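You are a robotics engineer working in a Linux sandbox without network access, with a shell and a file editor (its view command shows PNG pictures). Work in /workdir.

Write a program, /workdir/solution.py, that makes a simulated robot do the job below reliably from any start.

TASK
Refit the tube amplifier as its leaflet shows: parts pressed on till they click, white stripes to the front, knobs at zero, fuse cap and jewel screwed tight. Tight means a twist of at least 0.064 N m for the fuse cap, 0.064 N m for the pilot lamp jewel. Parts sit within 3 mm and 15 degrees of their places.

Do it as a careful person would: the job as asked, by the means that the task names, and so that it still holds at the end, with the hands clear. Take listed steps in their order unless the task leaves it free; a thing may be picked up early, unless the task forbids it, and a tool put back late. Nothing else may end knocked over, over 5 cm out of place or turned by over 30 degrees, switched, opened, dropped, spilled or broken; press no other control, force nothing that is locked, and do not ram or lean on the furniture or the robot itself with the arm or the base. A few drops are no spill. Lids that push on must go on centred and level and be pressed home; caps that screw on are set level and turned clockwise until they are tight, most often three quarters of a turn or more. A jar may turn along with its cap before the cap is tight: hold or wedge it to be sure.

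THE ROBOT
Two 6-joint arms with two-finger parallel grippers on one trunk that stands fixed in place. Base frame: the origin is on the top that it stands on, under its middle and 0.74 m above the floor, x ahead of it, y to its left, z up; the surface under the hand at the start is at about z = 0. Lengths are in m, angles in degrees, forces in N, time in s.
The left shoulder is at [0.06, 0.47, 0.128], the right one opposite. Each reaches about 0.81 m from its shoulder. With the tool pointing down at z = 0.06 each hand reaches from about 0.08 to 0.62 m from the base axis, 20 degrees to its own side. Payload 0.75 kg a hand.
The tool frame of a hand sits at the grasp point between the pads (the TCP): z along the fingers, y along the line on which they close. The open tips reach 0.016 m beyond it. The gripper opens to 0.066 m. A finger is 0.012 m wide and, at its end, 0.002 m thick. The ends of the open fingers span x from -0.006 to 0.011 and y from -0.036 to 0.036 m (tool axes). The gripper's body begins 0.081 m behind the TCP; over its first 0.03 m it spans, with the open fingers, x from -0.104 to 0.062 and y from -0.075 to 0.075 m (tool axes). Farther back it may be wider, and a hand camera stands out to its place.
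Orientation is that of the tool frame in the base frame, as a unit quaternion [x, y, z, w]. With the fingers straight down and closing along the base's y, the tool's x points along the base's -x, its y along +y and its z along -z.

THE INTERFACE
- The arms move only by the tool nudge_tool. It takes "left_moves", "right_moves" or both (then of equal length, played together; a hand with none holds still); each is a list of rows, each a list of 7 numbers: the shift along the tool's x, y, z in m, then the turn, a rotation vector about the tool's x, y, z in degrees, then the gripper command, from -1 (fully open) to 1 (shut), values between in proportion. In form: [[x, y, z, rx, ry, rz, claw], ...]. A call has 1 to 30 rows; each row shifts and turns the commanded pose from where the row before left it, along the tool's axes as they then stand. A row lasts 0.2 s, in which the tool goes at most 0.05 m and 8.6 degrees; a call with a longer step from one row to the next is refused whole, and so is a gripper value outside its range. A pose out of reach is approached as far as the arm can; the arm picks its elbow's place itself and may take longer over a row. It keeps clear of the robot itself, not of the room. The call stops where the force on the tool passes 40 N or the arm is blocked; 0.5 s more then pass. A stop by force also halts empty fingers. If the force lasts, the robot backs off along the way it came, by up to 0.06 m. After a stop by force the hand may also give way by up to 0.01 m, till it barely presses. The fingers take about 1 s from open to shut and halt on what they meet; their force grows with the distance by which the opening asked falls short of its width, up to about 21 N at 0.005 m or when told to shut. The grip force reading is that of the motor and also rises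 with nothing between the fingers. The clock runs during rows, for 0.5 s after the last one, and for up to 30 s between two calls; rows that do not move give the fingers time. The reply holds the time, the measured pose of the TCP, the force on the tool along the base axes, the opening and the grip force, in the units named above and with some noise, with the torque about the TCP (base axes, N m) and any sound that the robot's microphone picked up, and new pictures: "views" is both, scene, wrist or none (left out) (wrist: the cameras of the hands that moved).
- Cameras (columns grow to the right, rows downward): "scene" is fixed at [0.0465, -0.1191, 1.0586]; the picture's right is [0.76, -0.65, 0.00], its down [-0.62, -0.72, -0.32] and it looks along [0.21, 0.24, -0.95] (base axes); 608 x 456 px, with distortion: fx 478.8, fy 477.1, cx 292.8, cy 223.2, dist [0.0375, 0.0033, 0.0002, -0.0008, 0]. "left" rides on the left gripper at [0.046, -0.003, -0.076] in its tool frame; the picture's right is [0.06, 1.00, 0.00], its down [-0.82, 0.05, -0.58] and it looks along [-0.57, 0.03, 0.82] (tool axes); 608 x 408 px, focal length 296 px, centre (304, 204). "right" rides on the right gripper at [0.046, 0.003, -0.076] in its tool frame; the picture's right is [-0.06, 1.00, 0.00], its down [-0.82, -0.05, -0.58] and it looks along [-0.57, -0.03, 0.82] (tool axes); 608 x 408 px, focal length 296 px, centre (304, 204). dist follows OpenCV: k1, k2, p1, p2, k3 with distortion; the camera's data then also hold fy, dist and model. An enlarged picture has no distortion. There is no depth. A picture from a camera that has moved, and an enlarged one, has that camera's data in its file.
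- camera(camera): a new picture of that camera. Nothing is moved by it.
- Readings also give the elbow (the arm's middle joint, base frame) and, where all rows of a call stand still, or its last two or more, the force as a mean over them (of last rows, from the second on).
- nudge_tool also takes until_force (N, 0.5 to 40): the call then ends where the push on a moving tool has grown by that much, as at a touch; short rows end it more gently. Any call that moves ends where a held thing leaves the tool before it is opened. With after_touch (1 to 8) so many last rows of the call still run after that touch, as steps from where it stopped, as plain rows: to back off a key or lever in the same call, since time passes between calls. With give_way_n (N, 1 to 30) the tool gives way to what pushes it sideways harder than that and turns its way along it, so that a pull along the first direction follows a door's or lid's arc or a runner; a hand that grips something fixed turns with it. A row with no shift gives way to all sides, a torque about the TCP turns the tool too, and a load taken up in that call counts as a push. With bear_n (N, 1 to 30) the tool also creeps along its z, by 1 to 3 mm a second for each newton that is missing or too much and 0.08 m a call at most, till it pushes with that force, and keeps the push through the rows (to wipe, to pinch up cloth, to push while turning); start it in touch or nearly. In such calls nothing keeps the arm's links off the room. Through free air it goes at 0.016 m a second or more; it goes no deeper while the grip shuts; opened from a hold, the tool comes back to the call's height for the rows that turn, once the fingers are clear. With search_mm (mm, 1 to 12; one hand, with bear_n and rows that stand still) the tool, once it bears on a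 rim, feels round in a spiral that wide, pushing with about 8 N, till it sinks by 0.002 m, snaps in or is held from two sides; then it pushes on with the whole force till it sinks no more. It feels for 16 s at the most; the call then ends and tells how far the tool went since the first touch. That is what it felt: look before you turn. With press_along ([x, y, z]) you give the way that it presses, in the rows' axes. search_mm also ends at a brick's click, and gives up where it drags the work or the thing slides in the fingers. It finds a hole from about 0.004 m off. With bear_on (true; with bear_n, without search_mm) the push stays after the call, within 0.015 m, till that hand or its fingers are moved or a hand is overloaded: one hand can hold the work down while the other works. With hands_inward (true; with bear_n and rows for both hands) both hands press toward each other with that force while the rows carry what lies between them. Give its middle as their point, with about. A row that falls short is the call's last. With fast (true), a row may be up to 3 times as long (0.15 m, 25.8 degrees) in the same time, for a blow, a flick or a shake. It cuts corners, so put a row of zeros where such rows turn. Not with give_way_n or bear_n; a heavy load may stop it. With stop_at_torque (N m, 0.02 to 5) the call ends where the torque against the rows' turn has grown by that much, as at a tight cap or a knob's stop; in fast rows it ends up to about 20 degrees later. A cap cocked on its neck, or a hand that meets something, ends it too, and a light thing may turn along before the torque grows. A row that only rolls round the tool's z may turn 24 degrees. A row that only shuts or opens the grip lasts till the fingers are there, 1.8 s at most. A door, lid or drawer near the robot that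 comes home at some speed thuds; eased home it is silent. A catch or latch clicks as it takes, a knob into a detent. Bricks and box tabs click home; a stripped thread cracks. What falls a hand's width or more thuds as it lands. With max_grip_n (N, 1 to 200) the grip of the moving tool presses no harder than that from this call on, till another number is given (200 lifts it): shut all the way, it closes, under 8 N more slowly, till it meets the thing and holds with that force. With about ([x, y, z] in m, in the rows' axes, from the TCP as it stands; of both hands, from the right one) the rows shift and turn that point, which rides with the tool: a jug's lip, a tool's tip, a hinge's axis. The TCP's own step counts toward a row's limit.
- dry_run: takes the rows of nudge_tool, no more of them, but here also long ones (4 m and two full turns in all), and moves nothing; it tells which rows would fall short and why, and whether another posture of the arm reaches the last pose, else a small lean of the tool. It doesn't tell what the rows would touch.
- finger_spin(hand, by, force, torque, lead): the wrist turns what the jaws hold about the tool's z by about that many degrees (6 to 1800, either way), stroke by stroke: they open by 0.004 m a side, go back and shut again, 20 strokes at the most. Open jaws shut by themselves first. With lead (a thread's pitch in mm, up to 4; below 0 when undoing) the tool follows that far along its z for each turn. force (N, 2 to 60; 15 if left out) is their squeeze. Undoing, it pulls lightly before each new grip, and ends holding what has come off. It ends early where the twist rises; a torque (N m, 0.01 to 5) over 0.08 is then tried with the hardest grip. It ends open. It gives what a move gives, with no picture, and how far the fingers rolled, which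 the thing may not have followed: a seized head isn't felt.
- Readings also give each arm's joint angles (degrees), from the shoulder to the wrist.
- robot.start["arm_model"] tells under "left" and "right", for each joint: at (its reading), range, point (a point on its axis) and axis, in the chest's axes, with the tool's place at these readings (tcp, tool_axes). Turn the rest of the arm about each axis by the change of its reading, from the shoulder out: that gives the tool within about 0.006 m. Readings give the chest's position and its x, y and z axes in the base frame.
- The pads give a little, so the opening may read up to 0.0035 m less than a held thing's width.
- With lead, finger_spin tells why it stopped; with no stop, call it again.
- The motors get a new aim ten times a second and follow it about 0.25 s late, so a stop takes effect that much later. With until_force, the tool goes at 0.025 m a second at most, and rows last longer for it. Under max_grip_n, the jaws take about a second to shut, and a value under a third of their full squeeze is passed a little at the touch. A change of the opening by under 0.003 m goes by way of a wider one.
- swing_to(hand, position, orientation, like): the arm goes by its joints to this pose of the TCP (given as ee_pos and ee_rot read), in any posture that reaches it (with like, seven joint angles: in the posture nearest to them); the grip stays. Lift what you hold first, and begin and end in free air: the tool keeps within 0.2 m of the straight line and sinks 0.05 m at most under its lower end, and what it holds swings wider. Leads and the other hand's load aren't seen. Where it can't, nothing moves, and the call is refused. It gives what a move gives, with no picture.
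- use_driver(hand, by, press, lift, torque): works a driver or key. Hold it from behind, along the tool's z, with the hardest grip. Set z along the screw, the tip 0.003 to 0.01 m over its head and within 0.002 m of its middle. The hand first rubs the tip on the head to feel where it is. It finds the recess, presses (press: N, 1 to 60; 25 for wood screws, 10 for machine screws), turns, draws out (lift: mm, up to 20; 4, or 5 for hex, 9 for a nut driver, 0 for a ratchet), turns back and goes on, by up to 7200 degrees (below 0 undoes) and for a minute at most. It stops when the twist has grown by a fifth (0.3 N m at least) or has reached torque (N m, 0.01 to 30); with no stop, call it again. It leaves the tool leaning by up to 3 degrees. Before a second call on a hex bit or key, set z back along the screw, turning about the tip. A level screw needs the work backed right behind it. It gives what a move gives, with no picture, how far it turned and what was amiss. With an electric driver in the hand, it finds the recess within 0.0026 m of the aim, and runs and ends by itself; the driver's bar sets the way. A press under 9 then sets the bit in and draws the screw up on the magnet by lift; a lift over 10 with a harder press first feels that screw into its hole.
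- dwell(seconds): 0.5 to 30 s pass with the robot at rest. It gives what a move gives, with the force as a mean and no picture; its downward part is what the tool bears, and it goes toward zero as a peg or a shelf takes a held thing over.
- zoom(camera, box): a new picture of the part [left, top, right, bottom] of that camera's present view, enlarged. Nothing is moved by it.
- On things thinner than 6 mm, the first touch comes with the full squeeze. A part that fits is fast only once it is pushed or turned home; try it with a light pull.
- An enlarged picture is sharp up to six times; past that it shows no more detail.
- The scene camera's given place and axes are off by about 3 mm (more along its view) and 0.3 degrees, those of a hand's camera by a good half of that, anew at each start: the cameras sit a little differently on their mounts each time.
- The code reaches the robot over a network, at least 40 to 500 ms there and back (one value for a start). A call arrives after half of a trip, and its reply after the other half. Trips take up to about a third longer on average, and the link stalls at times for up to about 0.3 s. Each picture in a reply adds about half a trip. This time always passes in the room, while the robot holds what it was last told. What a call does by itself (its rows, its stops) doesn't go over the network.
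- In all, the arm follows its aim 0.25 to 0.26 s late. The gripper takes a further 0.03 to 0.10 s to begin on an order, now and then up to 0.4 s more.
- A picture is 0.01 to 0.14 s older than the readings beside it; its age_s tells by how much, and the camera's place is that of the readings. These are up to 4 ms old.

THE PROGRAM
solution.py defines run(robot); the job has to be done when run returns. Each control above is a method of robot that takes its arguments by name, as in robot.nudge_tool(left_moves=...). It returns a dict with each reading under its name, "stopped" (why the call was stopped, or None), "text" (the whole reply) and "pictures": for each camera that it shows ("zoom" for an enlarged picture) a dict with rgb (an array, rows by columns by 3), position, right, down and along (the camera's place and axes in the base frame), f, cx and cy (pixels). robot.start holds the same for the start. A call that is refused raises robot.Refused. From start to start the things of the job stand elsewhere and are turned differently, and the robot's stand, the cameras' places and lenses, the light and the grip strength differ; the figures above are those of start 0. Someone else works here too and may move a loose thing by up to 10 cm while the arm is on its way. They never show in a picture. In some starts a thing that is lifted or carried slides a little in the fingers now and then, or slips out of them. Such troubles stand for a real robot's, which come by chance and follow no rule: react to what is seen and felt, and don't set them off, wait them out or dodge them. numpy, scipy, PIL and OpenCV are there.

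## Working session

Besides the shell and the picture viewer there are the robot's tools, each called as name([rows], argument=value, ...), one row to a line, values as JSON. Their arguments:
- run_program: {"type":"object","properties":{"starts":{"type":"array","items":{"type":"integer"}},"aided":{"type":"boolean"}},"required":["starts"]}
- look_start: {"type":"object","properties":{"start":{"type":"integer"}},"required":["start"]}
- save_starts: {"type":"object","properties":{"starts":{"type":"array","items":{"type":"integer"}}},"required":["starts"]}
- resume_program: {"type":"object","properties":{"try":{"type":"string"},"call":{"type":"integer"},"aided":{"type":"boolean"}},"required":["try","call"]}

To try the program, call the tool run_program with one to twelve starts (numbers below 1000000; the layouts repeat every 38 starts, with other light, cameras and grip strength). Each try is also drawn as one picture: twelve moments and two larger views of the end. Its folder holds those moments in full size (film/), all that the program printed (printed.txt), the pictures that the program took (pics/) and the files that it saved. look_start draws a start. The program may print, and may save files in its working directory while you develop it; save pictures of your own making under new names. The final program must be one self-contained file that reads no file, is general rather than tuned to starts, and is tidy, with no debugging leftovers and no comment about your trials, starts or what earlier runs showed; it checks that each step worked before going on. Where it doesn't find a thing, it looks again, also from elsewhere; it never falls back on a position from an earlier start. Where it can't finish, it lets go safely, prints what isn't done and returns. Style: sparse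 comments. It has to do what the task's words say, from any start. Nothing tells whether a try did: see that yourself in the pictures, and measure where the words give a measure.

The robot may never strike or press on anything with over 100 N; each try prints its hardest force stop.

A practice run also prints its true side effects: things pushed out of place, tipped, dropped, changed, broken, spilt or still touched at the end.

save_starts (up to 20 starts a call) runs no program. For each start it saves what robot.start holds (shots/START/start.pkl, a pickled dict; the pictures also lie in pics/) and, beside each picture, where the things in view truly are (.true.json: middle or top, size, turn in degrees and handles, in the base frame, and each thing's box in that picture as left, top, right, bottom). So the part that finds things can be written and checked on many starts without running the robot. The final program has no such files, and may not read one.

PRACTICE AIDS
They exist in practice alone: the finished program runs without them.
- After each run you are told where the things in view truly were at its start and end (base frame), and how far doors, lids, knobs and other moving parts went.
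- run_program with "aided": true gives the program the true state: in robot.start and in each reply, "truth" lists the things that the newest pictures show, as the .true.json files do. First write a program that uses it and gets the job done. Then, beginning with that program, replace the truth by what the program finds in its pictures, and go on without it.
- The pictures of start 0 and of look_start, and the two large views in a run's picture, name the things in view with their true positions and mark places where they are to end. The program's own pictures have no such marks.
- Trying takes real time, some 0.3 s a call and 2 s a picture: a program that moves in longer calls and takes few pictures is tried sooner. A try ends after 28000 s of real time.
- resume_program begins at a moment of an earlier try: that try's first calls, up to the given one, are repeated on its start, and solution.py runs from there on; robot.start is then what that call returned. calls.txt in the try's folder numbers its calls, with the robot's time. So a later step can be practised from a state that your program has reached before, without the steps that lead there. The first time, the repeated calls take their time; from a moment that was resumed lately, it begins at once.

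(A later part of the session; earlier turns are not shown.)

```bash
cd /workdir && cat src/b_print.py src/b_shape.py src/b_sight.py
```

```text
# ---------------------------------------------------------------- pictures

def lookup(image, U):
    flat = np.resize(U.astype(np.float32), (-(-U[..., 0].size // 1024), 1024, 2))
    out = cv2.remap(image, flat, None, cv2.INTER_LINEAR, borderMode=cv2.BORDER_REPLICATE)
    return out.reshape(-1, *image.shape[2:])[:U[..., 0].size].reshape(*U.shape[:-1], *image.shape[2:])


class View:
    """A picture with its camera; T is the camera's pose in the frame being worked in."""

    def __init__(self, pic, T):
        self.rgb = pic['rgb'].astype(np.float32)
        self.grey = self.rgb.mean(2)
        self.K = np.array([[pic['f'], 0, pic['cx'] - .5], [0, pic['f'], pic['cy'] - .5], [0, 0, 1]])
        self.T, self.layers = T, {}

    def sample(self, U, blur):
        """Logarithm of the colour at these pixels."""
        level = round(2 * np.log2(max(blur, .6)))
        if level not in self.layers:
            floor = .08 * np.percentile(self.grey[::4, ::4], 85) + 1
            self.layers[level] = cv2.GaussianBlur(np.log(self.rgb + np.float32(floor)), (0, 0), 2 ** (level / 2))
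        return lookup(self.layers[level], U)

    def project(self, X, T=None):
        T = self.T if T is None else T
        c = (np.asarray(X) - T[:3, 3]) @ T[:3, :3]
        return c[..., :2] / np.maximum(c[..., 2:], 1e-3) * self.K[0, 0] + self.K[:2, 2]

    def rays(self, U):
        U = (np.asarray(U) - self.K[:2, 2]) / self.K[0, 0]
        return unit(np.concatenate([U, np.ones_like(U[..., :1])], -1) @ self.T[:3, :3].T)

    def inside(self, U, margin=1):
        return ((U >= margin) & (U <= np.array(self.grey.shape[::-1]) - 1 - margin)).all(-1)


def reported(pic):
    return pose(Rot.from_matrix(np.array([pic['right'], pic['down'], pic['along']]).T).as_matrix(), pic['position'])


def vertex(y):
    return .5 * (y[0] - y[2]) / np.minimum(y[0] - 2 * y[1] + y[2], -1e-9)


# ---------------------------------------------------------------- the chassis and its print

DECK = .056
DIALS, FRONT_ROW = [-125, -84, -43, -2, 39], 66
WORDS = [('POWER', -112.3, -28.3, 7.73), ('POWER', -52.3, -28.3, 7.73), ('RECTIFIER', 7.8, -28.35, 6.63),
         ('PREAMP', -112.2, 31.55, 7.3), ('PREAMP', -57.15, 31.55, 7.3), ('PREAMP', -2.1, 31.5, 7.3),
         ('FILTER', 57.7, 39.5, 7.58), ('FILTER', 115.6, 39.5, 7.58), ('GAIN', -125.1, 88.55, 7.2),
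         ('BASS', -84.2, 88.55, 7.2), ('MIDDLE', -43.25, 88.55, 7.44), ('TREBLE', -2.3, 88.55, 7.44),
         ('VOLUME', 38.75, 88.4, 7.11), ('PILOT', 82.65, 88.4, 7.2), ('FUSE 2', 121.15, 88.45, 6.96)]
ARROWS = [(-112, -35.1), (-52, -35.1), (8, -35.1), (57.9, 32.75), (115.8, 32.75)]
ADVANCE = dict(zip('ABCDEFGILMNOPRSTUVW 012', [.722, .722, .722, .722, .667, .611, .778, .278, .611, .833, .722, .778,
                                               .667, .722, .667, .611, .722, .667, .944, .278, .556, .556, .556]))


def on_deck(u, v, h=0):
    """Chassis frame (m) from millimetres to the right, to the front and up from the deck's middle."""
    return np.array([-v, -u, h]) / 1000


def lettering(text, em):
    out = np.zeros((round(.7 * em), round(sum(ADVANCE[c] for c in text) * em)), np.float32)
    x = 0
    for c in text:
        if c != ' ':
            glyph = cv2.putText(np.zeros((200, 200), np.uint8), c, (30, 160), cv2.FONT_HERSHEY_SIMPLEX, 5, 255, 25)
            a, b, w, h = cv2.boundingRect(glyph)
            i = round(x + em * (.01 if c in 'ATVW' else .04 if c in 'COGS012' else .067))
            j = round(x + em * (ADVANCE[c] - (.067 if c in 'IMNU' else .01 if c in 'ATVW' else .035)))
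            out[:, i:j] = cv2.resize(glyph[b:b + h, a:a + w], (j - i, len(out)), interpolation=cv2.INTER_AREA) / 255
        x += ADVANCE[c] * em
    return out


class Print:
    """The white print on the deck, used to tell where a camera is."""
    U, V = 180, 125

    def __init__(self):
        s = 12
        sheet = np.zeros((2 * self.V * s, 2 * self.U * s), np.float32)

        def fill(points):
            cv2.fillConvexPoly(sheet, np.int32(np.round(((np.array(points) + [self.U, self.V]) * s - .5) * 16)), 1., shift=4)

        def write(text, u, v, em):
            w = lettering(text, em * s)
            x, y = round((u + self.U) * s - w.shape[1] / 2), round((v + self.V) * s - w.shape[0] / 2)
            sheet[y:y + w.shape[0], x:x + w.shape[1]] = w
            return w.shape[1] / s

        self.large, self.small = [], []
        for text, u, v, em in WORDS:
            w = write(text, u, v, em)
            self.large.append((u, v, w / 2 + 1, 4))
            self.small += [(u + k * w / 4, v, w / 4 + .5, 3.8) for k in (-1, 1)]
        for u, v in ARROWS:
            fill([(u, v - 2.9), (u + 3.3, v + 2.7), (u - 3.3, v + 2.7)])
            self.small.append((u, v + .8, 5, 3))
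        for u in DIALS:
            write('0', u - 14, 79.9, 6.9)
            write('10', u + 13.2, 79.9, 5.7)
            for k in range(-5, 6):
                d = np.array([np.sin(rad(27 * k)), -np.cos(rad(27 * k))])
                n, c, r = d[::-1] * [.45, -.45], np.array([u, FRONT_ROW + .05]), 14.5 if k % 5 else 15.6
                fill([c + 12.2 * d + n, c + r * d + n, c + r * d - n, c + 12.2 * d - n])
            self.large += [(u, 53, 13, 4.5), (u, 79.3, 17, 4.8)]
            self.small += [(u, 53.2, 8, 3.8), (u - 12.7, 64, 3.3, 8.5), (u + 12.7, 64, 3.3, 8.5),
                           (u - 12.4, 78.7, 4.8, 5), (u + 12.4, 78.7, 5, 5)]
        self.sheets = {k: cv2.GaussianBlur(cv2.resize(sheet, None, fx=k / s, fy=k / s, interpolation=cv2.INTER_AREA),
                                           (0, 0), max(.7, .45 * k)) for k in (1, 2, 4)}

    @staticmethod
    def flatten(view, T, s, U, V):
        A = np.array([[0, -1 / s, V - .5 / s], [-1 / s, 0, U - .5 / s], [0, 0, 1000]]) / 1000
        H = view.K @ inv(T)[:3][:, [0, 1, 3]] @ A
        return cv2.warpPerspective(view.grey, H, (2 * U * s, 2 * V * s), flags=cv2.WARP_INVERSE_MAP | cv2.INTER_CUBIC), H

    def match(self, view, T, s, patches, reach, least):
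        flat, H = self.flatten(view, T, s, self.U, self.V)
        r, X, U = int(np.ceil(reach * s)), [], []
        for u, v, a, b in patches:
            x0, x1, y0, y1 = [round(t * s) for t in (u - a + self.U, u + a + self.U, v - b + self.V, v + b + self.V)]
            h = H @ np.array([[x0, x1, x0, x1], [y0, y0, y1, y1], [1, 1, 1, 1]])
            if h[2].min() <= 0 or not view.inside((h[:2] / h[2]).T).all():
                continue
            m = cv2.matchTemplate(flat[y0 - r:y1 + r, x0 - r:x1 + r], self.sheets[s][y0:y1, x0:x1], cv2.TM_CCOEFF_NORMED)
            _, score, _, (j, k) = cv2.minMaxLoc(m)
            if score > least and 0 < j < 2 * r and 0 < k < 2 * r:
                c = np.array([x0 + x1 - 1, y0 + y1 - 1]) / 2
                h = H @ np.r_[c + [j - r + vertex(m[k, j - 1:j + 2]), k - r + vertex(m[k - 1:k + 2, j])], 1]
                U.append(h[:2] / h[2])
                X.append(on_deck((c[0] + .5) / s - self.U, (c[1] + .5) / s - self.V))
        return np.array(X), np.array(U)

    def locate(self, view, guess, rough=False):
        """The camera's pose in the chassis frame with its covariance, or None."""
        stages = [(1, self.large, 16, .6, 1.5), (2, self.large, 6, .6, .7)] if rough else [(2, self.large, 5, .7, .5)]
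        sigma = np.repeat([.05, .01] if rough else [.006, .002], 3)
        T = guess
        for s, patches, reach, least, noise in stages + [(2, self.small, 2.5, .7, .3), (4, self.small, 1, .75, .12)]:
            X, U = self.match(view, T, s, patches, reach, least)
            if len(X) < (3 if patches is self.large else 5):
                if rough or patches is self.small:
                    return None
                continue
            noise *= (view.K[0, 0] / 296) ** .8
            for scale in (32, 16, 8, 4, 2, 2, 2):
                r, J = jacobian(lambda x: (view.project(X, shifted(T, x)) - U).ravel() / noise, np.zeros(6))
                miss = norm(r.reshape(-1, 2), axis=1)
                w = np.repeat((1 + (miss / scale) ** 2) ** -2, 2)
                A = J.T @ (J * w[:, None])
                T = shifted(T, -np.linalg.solve(A + np.diag(sigma ** -2), J.T @ (w * r) + gap(T, guess) / sigma ** 2))
        good = (miss < 3).sum()
        if good < max(10 if rough else 5, .65 * len(miss)):
            return None
        return T, inv(A + np.diag(sigma ** -2) / 100), good

    def search(self, view):
        """Rough pose of the chassis in the view's frame."""
        def band(im):
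            im = cv2.GaussianBlur(im, (0, 0), 2)
            return cv2.resize(im - cv2.GaussianBlur(im, (0, 0), 6), None, fx=.5, fy=.5, interpolation=cv2.INTER_AREA)

        marks, found = band(self.sheets[1][25:-25, 25:-25]), []
        for yaw in range(-42, 43, 3):
            C = pose(rz(rad(yaw)), [.36, .03, DECK])
            flat = self.flatten(view, inv(C) @ view.T, 1, 340, 270)[0]
            ground = cv2.morphologyEx(flat, cv2.MORPH_OPEN, np.ones((5, 5)))
            thin = np.clip((flat - ground) / (np.abs(ground) + .12 * view.grey.mean()), 0, .6)
            _, score, _, (j, k) = cv2.minMaxLoc(cv2.matchTemplate(band(thin), marks, cv2.TM_CCORR))
            found.append((score, C @ pose(p=on_deck(2 * j + 155 - 340, 2 * k + 100 - 270))))
        return [C for _, C in sorted(found, key=lambda t: -t[0])[:4]]


# ---------------------------------------------------------------- shapes of the parts

# Colours as logarithms of the ratio to the bench's red, green and blue.
TINTS = dict(bench=(0, 0, 0), glass=(-.1, -.06, .04), steel=(-.12, -.1, -.04), lid=(-.05, .2, .55), hole=(-1.5, -1.3, -1.),
             dot=(-.7, -.45, -.05), black=(-1.5, -1.4, -1.2), sheen=(-1.1, -.85, -.45), cream=(.25, .42, .55),
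             shade=(-.15, -.05, 0), red=(0, -1.6, -1.1), brass=(-.1, -.3, -1.), gold=(0, -.05, -.6),
             brown=(-.75, -1.3, -1.5), mica=(-.2, 0, .25), chrome=(-.8, -.6, -.3), plate=(-1., -.85, -.55),
             label=(.05, .15, .25), neck=(-.55, -.8, -.75), dusk=(-.9, -.8, -.6), rack=(-.35, -.55, -.55), rim=(-.5, -.9, -.95), stem=(-1.1, -.95, -.7))


class Shape:
    """A solid of revolution, from profiles that run upward: radius and height (mm), tint of the face that ends there."""

    def __init__(self, *profiles):
        faces = [(a[0], a[1], b[0], b[1] + .01 * (a[1] == b[1]), b[2]) for p in profiles for a, b in zip(p, p[1:])]
        self.profiles = profiles
        self.faces = np.array([f[:4] for f in faces], float)
        self.names = np.array([f[4] for f in faces] + ['bench'])
        self.tints = np.array([TINTS[n] for n in self.names], np.float32)
        self.rings = np.array([a[:2] for p in profiles for a in p if a[0] > .5 and p[-1][2] != 'plate'], float)
        self.height, self.radius = self.rings[:, 1].max() / 1000, self.rings[:, 0].max() / 1000
        self.cache = {}

    def cast(self, eye, rays):
        """The face that each ray shows (-1 for none) and the distance to the first opaque one."""
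        r0, h0, r1, h1 = self.faces.T
        k, d = (r1 - r0) / (h1 - h0), rays[:, :, None]
        r = r0 + k * (eye[2] - h0)
        a = d[:, 0] ** 2 + d[:, 1] ** 2 - (k * d[:, 2]) ** 2
        b = eye[0] * d[:, 0] + eye[1] * d[:, 1] - r * k * d[:, 2]
        square = b * b - a * (eye[0] ** 2 + eye[1] ** 2 - r * r)
        t = (np.array([-1, 1])[:, None, None] * np.sqrt(np.abs(square)) - b) / a
        s = (eye[2] + t * d[:, 2] - h0) / (h1 - h0)
        t = np.where((square > 0) & (s >= 0) & (s <= 1), t, np.inf).min(0)
        ranked = t + 1e4 * (self.names[:-1] == 'glass')
        return np.where(np.isfinite(t.min(1)), ranked.argmin(1), -1), ranked.min(1)

    def edges(self, eye, spacing):
        """Points on the edges seen from an eye at [x, 0, z]: places, normals, faces on either side."""
        key = (round(eye[0] * 500), round(eye[2] * 500), round(spacing * 1e4))
        if key not in self.cache:
            eye, spacing = np.array([2. * key[0] + .01, 0, 2 * key[1]]), key[2] / 10
            X, D = [], []
            for r, h in self.rings:
                n = max(8, int(6.3 * r / spacing))
                a = (np.arange(n) + .5) * 2 * np.pi / n
                X.append(np.c_[r * np.cos(a), r * np.sin(a), h + 0 * a])
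                D.append(np.c_[-np.sin(a), np.cos(a), 0 * a])
            for (r0, h0, r1, h1), name in zip(self.faces, self.names):
                c = (r0 + (r1 - r0) / (h1 - h0) * (eye[2] - h0)) / eye[0]
                if abs(c) < 1 and name != 'plate':
                    n = max(1, int(np.hypot(r1 - r0, h1 - h0) * np.hypot(eye[0], 30) / norm(eye) / spacing))
                    for s in np.sqrt(1 - c * c) * np.array([-1, 1]):
                        a, b = np.array([r0 * c, r0 * s, h0]), np.array([r1 * c, r1 * s, h1])
                        X.append(a + (b - a) * ((np.arange(n) + .5) / n)[:, None])
                        D.append(np.tile(b - a, (n, 1)))
            run = np.concatenate([np.full(len(x), i) for i, x in enumerate(X)])
            X, D = np.concatenate(X), np.concatenate(D)
            N = unit(np.cross(X - eye, D))
            (a, near), (b, far) = (self.cast(eye, unit(X + e * N - eye)) for e in (-.03, .03))
            depth = norm(X - eye, axis=1)
            seen = (np.minimum(near, far) > depth - 2) & (self.names[a] != self.names[b])
            self.cache[key] = X[seen] / 1000, N[seen], a[seen], b[seen], run[seen]
        return self.cache[key]


PEG = [(0, 0), (4, 0, 'black'), (4, 14, 'black')]
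SHAPES = dict(
    power=Shape(PEG + [(16.15, 14, 'brown'), (16.15, 33.3, 'brown'), (14.7, 33.3, 'rim'), (0, 33.3, 'neck')],
                [(7, 42), (7, 79.5, 'plate')], [(0, 80.5), (12.05, 80.5, 'mica')],
                [(11.5, 89.4), (8.3, 95.5, 'chrome'), (0, 98, 'chrome')],
                [(14.7, 33.3), (14.7, 91.5, 'glass'), (12.2, 96.7, 'glass'), (6, 100, 'glass'), (0, 101, 'glass')]),
    rectifier=Shape(PEG + [(16.15, 14, 'black'), (16.15, 33, 'black'), (14.5, 33, 'sheen'), (0, 33, 'dusk')],
                    [(6, 42), (6, 70, 'plate')], [(0, 71), (12.05, 71, 'mica')],
                    [(11.5, 80), (8.4, 86, 'chrome'), (0, 88.5, 'chrome')],
                    [(14.5, 33), (19, 54, 'glass'), (14.3, 73, 'glass'), (13, 85, 'glass'), (7, 91, 'glass'), (0, 92, 'glass')]),
    capacitor=Shape(PEG + [(16, 14, 'black'), (16, 22, 'black'), (17.4, 22, 'steel'), (17.4, 74.5, 'steel'),
                           (15.9, 76, 'steel'), (6, 76, 'lid'), (0, 76, 'dot')]),
    preamp=Shape([(0, 16), (9.65, 16, 'mica')], [(6.5, 18), (6.5, 34.4, 'plate')], [(0, 35.4), (9.65, 35.4, 'mica')],
                 [(9.45, 42.2), (7, 47.7, 'chrome'), (0, 50.5, 'chrome')],
                 [(9.7, 7), (10.9, 9, 'glass'), (10.9, 45.5, 'glass'), (7, 51, 'glass'), (1.3, 53, 'glass'), (1.1, 57, 'glass')]),
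    shield=Shape([(14.05, 0), (14.05, 63.3, 'steel'), (4.95, 63.3, 'lid'), (0, 63.3, 'hole')]),
    bulb=Shape([(4, 0), (4.55, .8, 'brass'), (4.55, 10, 'brass'), (1.25, 10, 'gold'), (.6, 18.3, 'stem'), (0, 18.3, 'stem')],
               [(6.2, 10), (6.2, 23, 'glass'), (4, 26.6, 'glass'), (0, 28, 'glass')]),
    fuse=Shape([(3.2, 0), (3.2, 6, 'steel'), (0, 6, 'dot')], [(3.2, 26), (3.2, 31.5, 'steel'), (2.65, 32, 'steel'), (0, 32, 'lid')],
               [(2.85, 6), (2.85, 26, 'glass')]),
    jewel=Shape([(11.6, 0), (11.6, 4, 'steel'), (11.9, 15.8, 'steel'), (10.4, 15.8, 'mica'), (10.4, 22.4, 'red'),
                 (7.6, 27.6, 'red'), (3.8, 29.6, 'red'), (0, 30, 'red')]),
    cap=Shape([(11.2, 0), (11.2, 8.8, 'black'), (11.75, 8.8, 'black'), (11.75, 27.5, 'black'), (0, 27.5, 'sheen')]),
    knob=Shape([(11.3, 0), (11.3, 2.3, 'shade'), (10.3, 2.3, 'shade'), (10.25, 19.1, 'shade'), (0, 19.1, 'cream')]))
RACKED = dict(fuse=Shape([(0, 16), (3.7, 16, 'hole')], *SHAPES['fuse'].profiles[1:]),
              preamp=Shape([(0, 7), (7, 7, 'dusk')], *SHAPES['preamp'].profiles))


def facing(P, view):
    eye = apply(inv(P), view.T[:3, 3])
    return P @ pose(rz(np.arctan2(eye[1], eye[0]))), np.array([norm(eye[:2]), 0, eye[2]])


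def agreement(seen, expected, blind):
    """How well colour steps across edges bear out the expected ones; blind edges may step either way."""
    size = np.sqrt((seen * seen).sum(-1))
    return np.where(blind, size, (seen * unit(expected + 1e-6)).sum(-1)) / (size + .18) - .35 * blind


class Outline:
    """The edges that a part at a pose should show in a view."""

    def __init__(self, view, shape, P, width, ground, lowest):
        F, eye = facing(P, view)
        X, N, a, b, _ = shape.edges(eye, min(1.5 * width, shape.radius / 3.5))
        self.view, self.X = view, apply(F, X)
        self.U = view.project(self.X)
        self.normal = unit(view.project(self.X + 1e-4 * N @ F[:3, :3].T) - self.U)
        self.scale = view.K[0, 0] / norm(self.X.mean(0) - view.T[:3, 3])
        self.width = max(width * self.scale, 1.)
        clear = np.isin(shape.names, ('bench', 'glass'))
        tints = shape.tints + np.float32(TINTS[ground or 'bench']) * (clear | (shape.names == 'steel'))[:, None]
        self.expected = tints[b] - tints[a]
        strength = norm(self.expected, axis=1)
        self.blind = (strength < .3) | ((clear[a] | clear[b]) & (ground is None))
        self.weight = np.where(clear[a] & clear[b], .2, np.clip(strength, .4, 1)) * view.inside(self.U) * (X[:, 2] >= lowest)

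    def motion(self, P, axes):
        """Pixels that each point moves for each of these twists about the pose."""
        arm = self.X - P[:3, 3]
        return np.stack([(self.view.project(self.X + 1e-4 * (np.cross(a[:3], arm) + a[3:])) - self.U) / 1e-4 for a in axes], -1)

    def score(self, shifts):
        U, n = self.U + shifts, self.normal * self.width
        seen = self.view.sample(U + n, .6 * self.width) - self.view.sample(U - n, .6 * self.width)
        return agreement(seen, self.expected, self.blind) @ self.weight


def fit(views, shape, P, axes, ground=None, lowest=0., finest=.0003):
    """Move a pose along these twists (each as long as its doubt) until the part's edges meet the pictures'."""
    axes, x = np.array(axes, float), np.zeros(len(axes))
    widths = [w for w in (.0024, .0012, .0006, .0003) if finest <= w <= max(shape.radius / 3.5, .0006)]
    for level, width in enumerate(widths + widths[-1:]):
        Q = shifted(P, x @ axes)
        outlines = [Outline(v, shape, Q, width, ground, lowest) for v in views]
        total = sum(o.weight.sum() for o in outlines)
        if total < 3:
            return P, 0.
        moves = [o.motion(Q, axes) for o in outlines]
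        J = np.concatenate([np.einsum('nik,ni->nk', m, o.normal) * np.sqrt(o.weight / total)[:, None] / o.width
                            for m, o in zip(moves, outlines)])
        values, basis = np.linalg.eigh(J.T @ J)
        step = np.minimum((.2 if level == len(widths) else .5) / np.sqrt(np.abs(values) + 1e-9), .6)
        reach = np.ceil(1.6 / step).astype(int) if level == 0 else np.full(len(x), 3 if len(x) < 4 else 2)
        grid = np.stack(np.meshgrid(*[np.arange(-n, n + 1) * s for n, s in zip(reach, step)]), -1).reshape(-1, len(x)) @ basis.T
        grid = grid[norm(grid + x, axis=1) < (1.7 if level == 0 else 2.5)]
        score = np.concatenate([sum(o.score(np.einsum('nik,mk->mni', m, g)) for m, o in zip(moves, outlines))
                                for g in np.array_split(grid, len(grid) // 2000 + 1)]) / total
        rank = score - .012 * ((grid + x) ** 2).sum(1)
        near = np.exp((rank - rank.max()) / (.008 if level == len(widths) else 1e-6))
        x = x + near @ grid / near.sum()
    return shifted(P, x @ axes), float(score[rank.argmax()])


MARKS = dict(power=[((16.2, 17), (16.2, 31), 3, 1)], rectifier=[((16.2, 17), (16.2, 31), 3, 1)],
             capacitor=[((7.5, 76), (14.5, 76), 3, 0), ((17.5, 30), (17.5, 68), 3, 0)], knob=[((3.5, 19.1), (9, 19.1), 1.6, -1)])


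def find_mark(views, kind, P):
    """The pose turned so that its x points at the stripe or pointer, and how clear that is."""
    angles, total = np.arange(360) * np.pi / 180, np.zeros(360)
    out = np.c_[np.cos(angles), np.sin(angles), 0 * angles]
    side = np.cross(UP, out)
    for view in views:
        eye = apply(inv(P), view.T[:3, 3])
        for low, high, width, polarity in MARKS[kind]:
            r, h = np.linspace(low, high, 9).T / 1000
            X = r[:, None, None] * out + h[:, None, None] * UP
            blur = .25e-3 * width * view.K[0, 0] / norm(eye - X.mean((0, 1)))
            U = [view.project(apply(P, X + k * width / 1000 * side)) for k in (-1.1, 0, 1.1)]
            left, middle, right = (view.sample(u, blur) for u in U)
            if polarity:
                ridge = np.minimum(polarity * (middle - left).mean(-1), polarity * (middle - right).mean(-1))
            else:
                ridge = np.sqrt(np.maximum(((middle - left) * (middle - right)).mean(-1), 0)) * 2
            ridge = np.percentile(np.clip(ridge, 0, None) * view.inside(U[1]), 35, axis=0)
            if low[0] == high[0]:
                ridge *= np.clip((unit(eye[:2] - r[0] * out[:, :2]) * out[:, :2]).sum(1) * 5 - (.5 if polarity else 2), 0, 1)
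            total += ridge
    best = total.argmax()
    off = wrap(angles - angles[best])
    near = np.abs(off) < rad(14)
    weight = near * np.maximum(total - total[best] / 2, 1e-9)
    return P @ pose(rz(angles[best] + weight @ off / weight.sum())), total[best] - total[np.abs(off) > rad(25)].max()
```

```bash
cd /workdir && cat tools/grid.py tools/vis.py tools/prof.py; ls runs/015_start15 runs/015_start15/film; cat runs/015_start15/printed.txt | tail -30; cd runs/015_start15; python ../../tools/grid.py /workdir/tmp/g.png 4 0 0.7 preamp_look1.png preamp_hover.png preamp_in.png preamp_out.png shield_look1.png shield_hover.png shield_in.png shield_out.png bulb_look1.png bulb_hover.png bulb_in.png bulb_out.png fuse_look0.png fuse_look1.png fuse_lift.png
```

```text
import cv2,numpy as np,sys
# grid.py out cols flip scale files...
out,cols,flip,sc=sys.argv[1],int(sys.argv[2]),int(sys.argv[3]),float(sys.argv[4])
ims=[cv2.imread(f) for f in sys.argv[5:]]
H=max(i.shape[0] for i in ims);W=max(i.shape[1] for i in ims)
o=[]
for f,i in zip(sys.argv[5:],ims):
    if flip: i=i[::-1,::-1]
    c=np.zeros((H,W,3),np.uint8);c[:i.shape[0],:i.shape[1]]=i
    if sc!=1: c=cv2.resize(c,None,fx=sc,fy=sc,interpolation=cv2.INTER_AREA if sc<1 else cv2.INTER_CUBIC)
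    cv2.putText(c,f.split('/')[-1][:-4],(3,14),0,0.5,(0,255,255),1);o.append(c)
while len(o)%cols:o.append(np.zeros_like(o[0]))
cv2.imwrite(out,np.vstack([np.hstack(o[i:i+cols]) for i in range(0,len(o),cols)]))
import sys; sys.path.insert(0,'/workdir/tools')
from amp import *
def load(f):
    d=pickle.load(open(f+'.pkl','rb'));K=d['K']
    v=View(dict(rgb=cv2.imread(f+'.png')[...,::-1],f=K[0,0],cx=K[0,2]+.5,cy=K[1,2]+.5),d['T']);v.q=d.get('q');v.d=d;return v
def rect(v,o,ex,ey,xr,yr,s,grid=10,gain=1):
    """plane picture: x range xr, y range yr (mm, y up), s px/mm"""
    o,ex,ey=map(lambda a:np.array(a,float),(o,ex,ey))
    xs=np.arange(xr[0],xr[1],1/s);ys=np.arange(yr[1],yr[0],-1/s)
    X=o+(xs[None,:,None]*ex+ys[:,None,None]*ey)/1000;U=v.project(X).astype(np.float32)
    im=cv2.remap(v.rgb,U[...,0],U[...,1],cv2.INTER_LINEAR);im=np.clip(255*(im/255).clip(0)**gain,0,255).astype(np.uint8)[...,::-1].copy();ov=im.copy()
    for x in range(int(np.ceil(xr[0]/grid)*grid),int(xr[1]),grid):
        cv2.line(ov,(round((x-xr[0])*s),0),(round((x-xr[0])*s),len(im)),(0,255,0) if x else (0,0,255))
    for y in range(int(np.ceil(yr[0]/grid)*grid),int(yr[1]),grid):
        cv2.line(ov,(0,round((yr[1]-y)*s)),(im.shape[1],round((yr[1]-y)*s)),(0,255,0) if y else (0,0,255))
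    im=cv2.addWeighted(im,.7,ov,.3,0)
    for x in range(int(np.ceil(xr[0]/grid)*grid),int(xr[1]),grid*2): cv2.putText(im,str(x),(round((x-xr[0])*s)+1,len(im)-4),0,.38,(0,255,255))
    for y in range(int(np.ceil(yr[0]/grid)*grid),int(yr[1]),grid): cv2.putText(im,str(y),(0,round((yr[1]-y)*s)-1),0,.38,(0,255,255))
    return im
def tile(ims,cols,out='tmp/a.png',sc=1):
    H=max(i.shape[0] for i in ims);W=max(i.shape[1] for i in ims);o=[]
    for i in ims:
        c=np.zeros((H,W,3),np.uint8);c[:i.shape[0],:i.shape[1]]=i;o.append(c)
    while len(o)%cols:o.append(np.zeros_like(o[0]))
    im=np.vstack([np.hstack(o[i:i+cols]) for i in range(0,len(o),cols)])
    cv2.imwrite(out,im if sc==1 else cv2.resize(im,None,fx=sc,fy=sc,interpolation=cv2.INTER_AREA))
import sys; sys.path.insert(0,'/workdir/tools')
from vis import *
R='/workdir/runs/014_start15/';R9='/workdir/runs/009_start15/'
SETS=dict(power=([.4585,.3872,.006],[R+'pow0',R+'pow1',R+'pow2',R9+'pow']),
 rectifier=([.4585,.281,.006],[R+'rec0',R+'rec1',R+'rec_pow2',R+'rec_rec2',R9+'rec']),
 capacitor=([.202,.341,0],[R+'cap0',R+'cap1',R9+'cap2']),
 preamp=([.35,.387,.013],[R+'pre0',R+'pre1',R9+'pre']),
 shield=([.492,-.130,.003],[R+'shield_jew2',R9+'shield',R+'shield_jew0']),
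 bulb=([.172,.104,0],[R+'bulb1',R+'bulb2']),
 fuse=([.296,.281,.004],[R+'fuse0',R+'fuse_pre1',R9+'fuse']),
 jewel=([.429,-.187,0.002],[R+'jew0',R+'jew1',R+'jew2']),
 cap=([.32,-.17,0],[R+'fcap0',R+'fcap1',R+'fcap2',R9+'fcap']),
 knob=([.428,-.145,0],[R+'knob_jew0',R+'knob_jew2',R9+'jew']))
def outline(shape,v,P,sp):
    e=apply(inv(P),v.T[:3,3]);F=P@pose(rz(np.arctan2(e[1],e[0])))
    X,N,a,b,run=shape.edges(np.array([norm(e[:2]),0,e[2]]),sp)
    return apply(F,X),N@F[:3,:3].T,a,b,run
def draw(shape,v,P,crop=True,sc=1,sp=.001):
    X,N,a,b,_=outline(shape,v,P,sp);U=v.project(X)
    im=np.clip(255*(v.rgb/255)**.7,0,255).astype(np.uint8)[...,::-1].copy()
    lo=np.maximum(U.min(0)-25,0).astype(int) if crop else np.zeros(2,int);hi=(U.max(0)+25).astype(int) if crop else np.array([608,408])
    im=cv2.resize(im[lo[1]:hi[1],lo[0]:hi[0]],None,fx=sc,fy=sc,interpolation=cv2.INTER_CUBIC)
    for u in (U-lo+.5)*sc-.5: cv2.circle(im,tuple(np.round(u*16).astype(int).tolist()),12,(0,255,0),-1,cv2.LINE_AA,4)
    return im[::-1,::-1]
def grad(v):
    L=cv2.GaussianBlur(np.log(v.rgb+12),(0,0),1.);return cv2.Sobel(L,-1,1,0)/8,cv2.Sobel(L,-1,0,1)/8
def escore(shape,v,P,G,shifts,sp=.001):
    X,N,a,b,_=outline(shape,v,P,sp);U=v.project(X);n=unit(v.project(X+1e-4*N)-U)
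    W=(U[None]+shifts[:,None]).astype(np.float32)
    g=sum(cv2.remap(G[i],W[...,0],W[...,1],cv2.INTER_LINEAR)*n[None,:,i,None] for i in (0,1))
    m=norm(g,axis=2);return (m/(m+.04)).sum(1)
runs/015_start15:
bulb.pkl
bulb_hover.pkl
bulb_hover.png
bulb_in.pkl
bulb_in.png
bulb_lift.pkl
bulb_lift.png
bulb_look0.pkl
bulb_look0.png
bulb_look1.pkl
bulb_look1.png
bulb_out.pkl
bulb_out.png
bulb_wide.pkl
bulb_wide.png
calls.txt
dev.txt
film
film.png
fuse_lift.pkl
fuse_lift.png
fuse_look0.pkl
fuse_look0.png
fuse_look1.pkl
fuse_look1.png
pics
preamp.pkl
preamp_hover.pkl
preamp_hover.png
preamp_in.pkl
preamp_in.png
preamp_lift.pkl
preamp_lift.png
preamp_look0.pkl
preamp_look0.png
preamp_look1.pkl
preamp_look1.png
preamp_out.pkl
preamp_out.png
preamp_wide.pkl
preamp_wide.png
printed.txt
shield.pkl
shield_hover.pkl
shield_hover.png
shield_in.pkl
shield_in.png
shield_lift.pkl
shield_lift.png
shield_look0.pkl
shield_look0.png
shield_look1.pkl
shield_look1.png
shield_out.pkl
shield_out.png
shield_wide.pkl
shield_wide.png
solution.py

runs/015_start15/film:
00_0s.png
01_12s.png
02_30s.png
03_42s.png
04_54s.png
05_74s.png
06_85s.png
07_104s.png
08_118s.png
09_133s.png
10_156s.png
11_173s.png
Traceback (most recent call last):
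  File "solution.py", line 813, in run
    job(L,'fuse',[.294,.2803,.004],-30,.036,(124,66,21.6),.036,spin=-30)
    ~~~^^^^^^^^^^^^^^^^^^^^^^^^^^^^^^^^^^^^^^^^^^^^^^^^^^^^^^^^^^^^^^^^^
  File "solution.py", line 808, in job
    S=c.chassis@pose(rz(rad(spin)),on_deck(*place));G,S=hover(c,a,kind,G,S,kind)
                                                        ~~~~~^^^^^^^^^^^^^^^^^^^
  File "solution.py", line 787, in hover
    T=S@inv(G);a.follow([a.joints(pose(T[:3,:3],[*T[:2,3],max(.2,T[2,3]+.08)]))])
               ~~~~~~~~^^^^^^^^^^^^^^^^^^^^^^^^^^^^^^^^^^^^^^^^^^^^^^^^^^^^^^^^^^
  File "solution.py", line 606, in follow
    d = q - last
        ~~^~~~~~
TypeError: unsupported operand type(s) for -: 'NoneType' and 'float'
```

View /workdir/tmp/g.png

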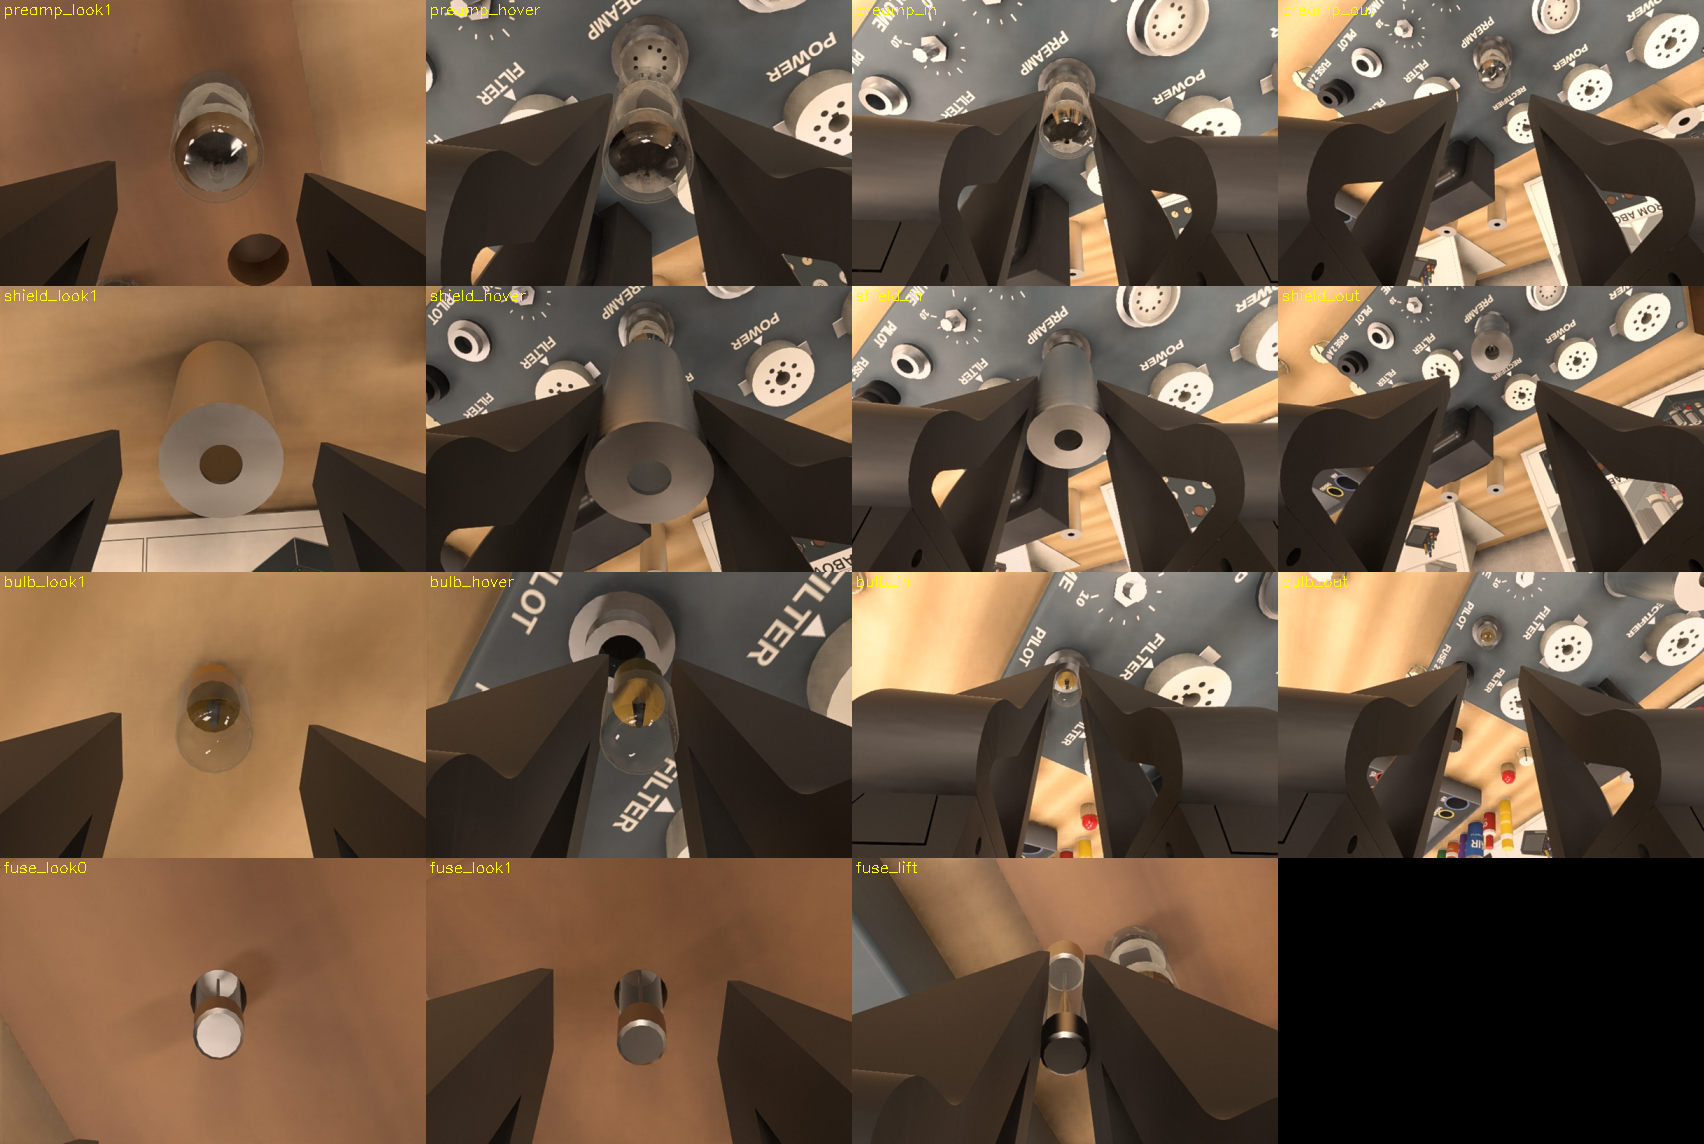

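View /workdir/runs/015_start15/film.png

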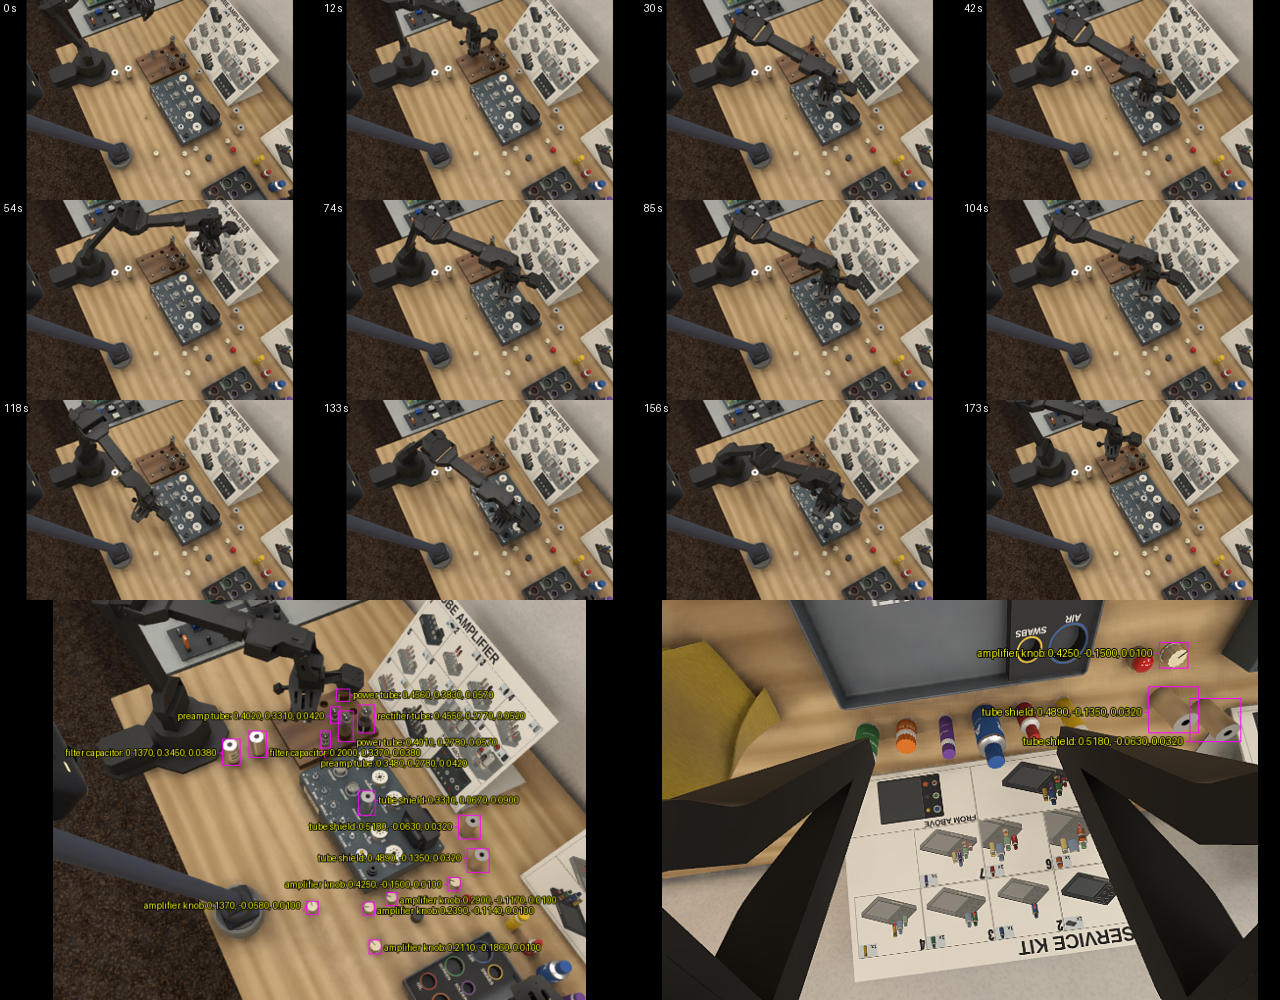

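```bash
cd /workdir && sed -n 1,200p runs/015_start15/calls.txt | cut -c1-170 | sed -n 20,110p; cat shots/15/pics/000_scene.true.json | head -c 1500
```

```text
20 28.2 s nudge_tool
21 29.4 s nudge_tool
22 30.4 s nudge_tool
23 31.6 s nudge_tool
24 32.5 s nudge_tool
25 33.5 s nudge_tool
26 35.2 s nudge_tool
27 36.2 s nudge_tool
28 37.4 s nudge_tool
29 39.0 s nudge_tool
30 40.1 s nudge_tool
31 41.7 s nudge_tool
32 43.3 s nudge_tool
33 44.5 s nudge_tool
34 45.6 s nudge_tool
35 45.7 s camera
36 46.5 s nudge_tool
37 47.4 s nudge_tool
38 50.2 s nudge_tool
39 50.3 s camera
40 51.9 s nudge_tool
41 53.9 s nudge_tool
42 54.8 s nudge_tool
43 56.6 s nudge_tool
44 56.6 s zoom
45 58.7 s nudge_tool
46 58.8 s zoom
47 61.4 s nudge_tool
48 62.4 s nudge_tool
49 63.6 s nudge_tool
50 66.2 s nudge_tool
51 68.5 s nudge_tool
52 68.6 s zoom
53 70.7 s nudge_tool
54 73.5 s nudge_tool
55 73.5 s camera
56 73.7 s zoom
57 75.6 s nudge_tool
58 76.7 s nudge_tool
59 77.9 s nudge_tool
60 79.1 s nudge_tool
61 80.1 s nudge_tool
62 81.0 s nudge_tool
63 82.0 s nudge_tool
64 83.8 s nudge_tool
65 85.0 s nudge_tool
66 86.5 s nudge_tool
67 88.1 s nudge_tool
68 90.2 s nudge_tool
69 91.4 s nudge_tool
70 93.0 s nudge_tool
71 95.0 s nudge_tool
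72 96.5 s nudge_tool
73 97.7 s nudge_tool
74 99.7 s nudge_tool
75 99.7 s camera
76 100.5 s nudge_tool
77 101.5 s nudge_tool
78 104.5 s nudge_tool
79 104.5 s camera
80 105.5 s nudge_tool
81 107.3 s nudge_tool
82 108.3 s nudge_tool
83 110.7 s nudge_tool
84 110.7 s zoom
85 112.6 s nudge_tool
86 112.6 s zoom
87 114.5 s nudge_tool
88 115.7 s nudge_tool
89 118.2 s nudge_tool
90 120.2 s nudge_tool
91 120.2 s zoom
92 122.7 s nudge_tool
93 126.1 s nudge_tool
94 126.2 s camera
95 126.3 s zoom
96 128.0 s nudge_tool
97 128.9 s nudge_tool
98 130.2 s nudge_tool
99 131.6 s nudge_tool
100 132.8 s nudge_tool
101 134.1 s nudge_tool
102 135.5 s nudge_tool
103 136.9 s nudge_tool
104 138.2 s nudge_tool
105 139.8 s nudge_tool
106 141.4 s nudge_tool
107 143.1 s nudge_tool
108 145.1 s nudge_tool
109 147.3 s nudge_tool
110 149.5 s nudge_tool
{"time_s": 0.0, "things": [{"name": "cartridge fuse", "centre": [0.295, 0.277, 0.02], "size": [0.006, 0.006, 0.032], "yaw": 90.0, "tilt": 0, "foot_top_z": [0.004, 0.036]}, {"name": "power tube", "centre": [0.457, 0.383, 0.057], "size": [0.032, 0.032, 0.101], "yaw": -70.0, "tilt": 0, "foot_top_z": [0.006, 0.107], "box": [324, 80, 340, 115]}, {"name": "power tube", "centre": [0.403, 0.277, 0.057], "size": [0.032, 0.032, 0.101], "yaw": -125.0, "tilt": 0, "foot_top_z": [0.006, 0.107], "box": [326, 126, 343, 161]}, {"name": "rectifier tube", "centre": [0.457, 0.277, 0.052], "size": [0.038, 0.038, 0.092], "yaw": -40.0, "tilt": 0, "foot_top_z": [0.006, 0.098], "box": [348, 119, 366, 151]}, {"name": "filter capacitor", "centre": [0.2, 0.337, 0.038], "size": [0.035, 0.035, 0.076], "yaw": -40.0, "tilt": 0, "foot_top_z": [0.0, 0.076], "box": [223, 149, 243, 179]}, {"name": "filter capacitor", "centre": [0.137, 0.345, 0.038], "size": [0.035, 0.035, 0.076], "yaw": -157.0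, "tilt": 0, "foot_top_z": [0.0, 0.076], "box": [193, 158, 213, 188]}, {"name": "preamp tube", "centre": [0.403, 0.33, 0.042], "size": [0.022, 0.022, 0.057], "yaw": -90.0, "tilt": 0, "foot_top_z": [0.013, 0.07], "box": [316, 121, 327, 140]}, {"name": "tube shield", "centre": [0.489, -0.135, 0.032], "size": [0.029, 0.028, 0.063], "yaw": -67.0, "tilt": 0, "foot_top_z": [0.0, 0.063], "box": [472, 283, 497, 310]}, {"name": "preamp tube", "centre": [0.349, 0.383, 0.042], "size": [0.022, 0.022, 0.057], "yaw": -50.0, "tilt": 0, "
```

```bash
cd /workdir && cat > solution.py <<'EOF'
import numpy as np, cv2
def show(r,tag):
    t=[(x['name'],x['centre'],x['tilt'],x['yaw'],x.get('foot_top_z')) for x in r.get('truth',[]) if x['name'] in('preamp tube','tube shield') and abs(x['centre'][0]-.331)<.02 and abs(x['centre'][1]-.067)<.02]
    ex=[l for l in r['text'].split('\n') if not any(l.startswith(k) for k in ('t:','left_','right_','chest'))]
    print(tag,r['t'],r['left_ee_pos'],r['left_wrist_force'],t,ex,r['stopped'])
def run(robot):
    r=robot.nudge_tool(left_moves=[[0,0,0,0,0,0,1]],views='both');show(r,'start')
    print([k for k in r.keys()])
    for i in range(12):
        r=robot.nudge_tool(left_moves=[[0,0,.0015,0,0,0,1]]*2+[[0,0,0,0,0,0,1]],views='wrist');show(r,i)
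EOF
```

```text
(no output)
```

resume_program(try="runs/015_start15", call=72, aided=true)

```text
start 15: the program ran to its end; ended at 112 s after 13 calls; force stops 0; side effects: amp shield1 is still touched; picture: runs/016_start15/film.png
truly, at the start (base frame, m): cartridge fuse middle [0.295, 0.277, 0.02], turned 90.0 degrees; power tube middle [0.457, 0.383, 0.057], turned -70.0 degrees; power tube middle [0.403, 0.277, 0.057], turned -125.0 degrees; rectifier tube middle [0.457, 0.277, 0.052], turned -40.0 degrees; filter capacitor middle [0.2, 0.337, 0.038], turned -40.0 degrees; filter capacitor middle [0.137, 0.345, 0.038], turned -157.0 degrees; preamp tube middle [0.403, 0.33, 0.042], turned -90.0 degrees; tube shield middle [0.489, -0.135, 0.032], turned -67.0 degrees; preamp tube middle [0.349, 0.383, 0.042], turned -50.0 degrees; tube shield middle [0.485, 0.179, 0.032], turned -162.0 degrees; preamp tube middle [0.349, 0.277, 0.042], turned -10.0 degrees; tube shield middle [0.518, -0.063, 0.032], turned -58.0 degrees; amplifier knob middle [0.137, -0.058, 0.01], turned -145.0 degrees; amplifier knob middle [0.239, -0.114, 0.01], turned -75.0 degrees; amplifier knob middle [0.29, -0.117, 0.01], turned -92.0 degrees; amplifier knob middle [0.211, -0.186, 0.01], turned -119.0 degrees
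truly, at the end (base frame, m): power tube middle [0.457, 0.383, 0.057], turned -70.0 degrees; rectifier tube middle [0.457, 0.277, 0.052], turned -40.0 degrees; filter capacitor middle [0.2, 0.337, 0.038], turned -40.0 degrees; filter capacitor middle [0.137, 0.345, 0.038], turned -157.0 degrees; tube shield middle [0.489, -0.135, 0.032], turned -67.0 degrees; tube shield middle [0.334, 0.064, 0.09], turned 176.0 degrees; tube shield middle [0.518, -0.063, 0.032], turned -58.0 degrees; amplifier knob middle [0.137, -0.058, 0.01], turned -145.0 degrees; amplifier knob middle [0.239, -0.114, 0.01], turned -75.0 degrees; amplifier knob middle [0.29, -0.117, 0.01], turned -92.0 degrees; amplifier knob middle [0.211, -0.186, 0.01], turned -119.0 degrees; amplifier knob middle [0.425, -0.15, 0.01], turned -94.0 degrees; pilot bulb middle [0.174, 0.106, 0.014], turned -8.0 degrees; fuse cap middle [0.317, -0.174, 0.014], turned -111.0 degrees; pilot lamp jewel middle [0.424, -0.193, 0.015], turned -84.0 degrees; tube amplifier chassis middle [0.341, 0.065, 0.06], turned -90.0 degrees
turn about the tool's z of", 'chest position', 'chest axes', 'truth', 'pictures']
0 98.5 [0.3317, 0.0641, 0.1281] [0.1, 0.3, 1.2] [('preamp tube', [0.331, 0.067, 0.086], 0, -69.0, [0.058, 0.115]), ('tube shield', [0.333, 0.065, 0.114], 0, 170.0, [0.082, 0.146])] ["left joints allow a turn about the tool's z of: [190.0, -150.0]"] None
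1 99.7 [0.3315, 0.0643, 0.1239] [0.8, 0.2, 0.7] [('preamp tube', [0.331, 0.067, 0.086], 0, -69.0, [0.058, 0.115]), ('tube shield', [0.332, 0.066, 0.11], 0, 170.0, [0.078, 0.142])] ["left joints allow a turn about the tool's z of: [190.0, -150.0]"] None
2 100.9 [0.3316, 0.0641, 0.1223] [0.0, 0.1, 1.1] [('tube shield', [0.333, 0.066, 0.108], 0, 170.0, [0.077, 0.14])] ["left joints allow a turn about the tool's z of: [190.0, -150.0]"] None
3 102.1 [0.3317, 0.0638, 0.1189] [0.5, -0.4, 0.7] [('tube shield', [0.333, 0.065, 0.105], 0, 170.0, [0.073, 0.136])] ["left joints allow a turn about the tool's z of: [190.0, -150.0]"] None
4 103.3 [0.3331, 0.0634, 0.1165] [-0.5, 0.9, 4.1] [('tube shield', [0.334, 0.065, 0.103], 3, 173.0, [0.07, 0.135])] ["left joints allow a turn about the tool's z of: [190.0, -150.0]", 'heard: pop'] None
5 104.5 [0.3331, 0.0635, 0.1164] [1.0, 0.4, 7.4] [('tube shield', [0.334, 0.065, 0.103], 4, 173.0, [0.07, 0.135])] ["left joints allow a turn about the tool's z of: [190.0, -150.0]"] None
6 105.7 [0.3343, 0.0631, 0.1156] [0.3, -0.9, 7.2] [('tube shield', [0.335, 0.064, 0.102], 6, 174.0, [0.069, 0.135])] ["left joints allow a turn about the tool's z of: [190.0, -150.0]"] None
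7 106.9 [0.3346, 0.0625, 0.1144] [0.9, -0.8, 8.6] [('tube shield', [0.336, 0.064, 0.101], 8, 175.0, [0.067, 0.135])] ["left joints allow a turn about the tool's z of: [190.0, -150.0]"] None
8 108.1 [0.3339, 0.0628, 0.1074] [-0.5, -0.6, 3.7] [('tube shield', [0.335, 0.065, 0.094], 9, 175.0, [0.06, 0.128])] ["left joints allow a turn about the tool's z of: [190.0, -150.0]"] None
9 109.3 [0.3336, 0.0629, 0.1059] [0.4, 1.0, 6.4] [('tube shield', [0.335, 0.065, 0.093], 9, 175.0, [0.058, 0.127])] ["left joints allow a turn about the tool's z of: [190.0, -150.0]"] None
10 110.6 [0.3333, 0.0629, 0.1044] [-1.8, 2.8, 12.1] [('tube shield', [0.334, 0.064, 0.091], 9, 176.0, [0.057, 0.125])] ["left joints allow a turn about the tool's z of: [190.0, -150.0]"] None
11 111.8 [0.3333, 0.0629, 0.1034] [-2.9, 3.0, 16.9] [('tube shield', [0.334, 0.064, 0.09], 9, 176.0, [0.056, 0.124])] ["left joints allow a turn about the tool's z of: [190.0, -150.0]"] None
```

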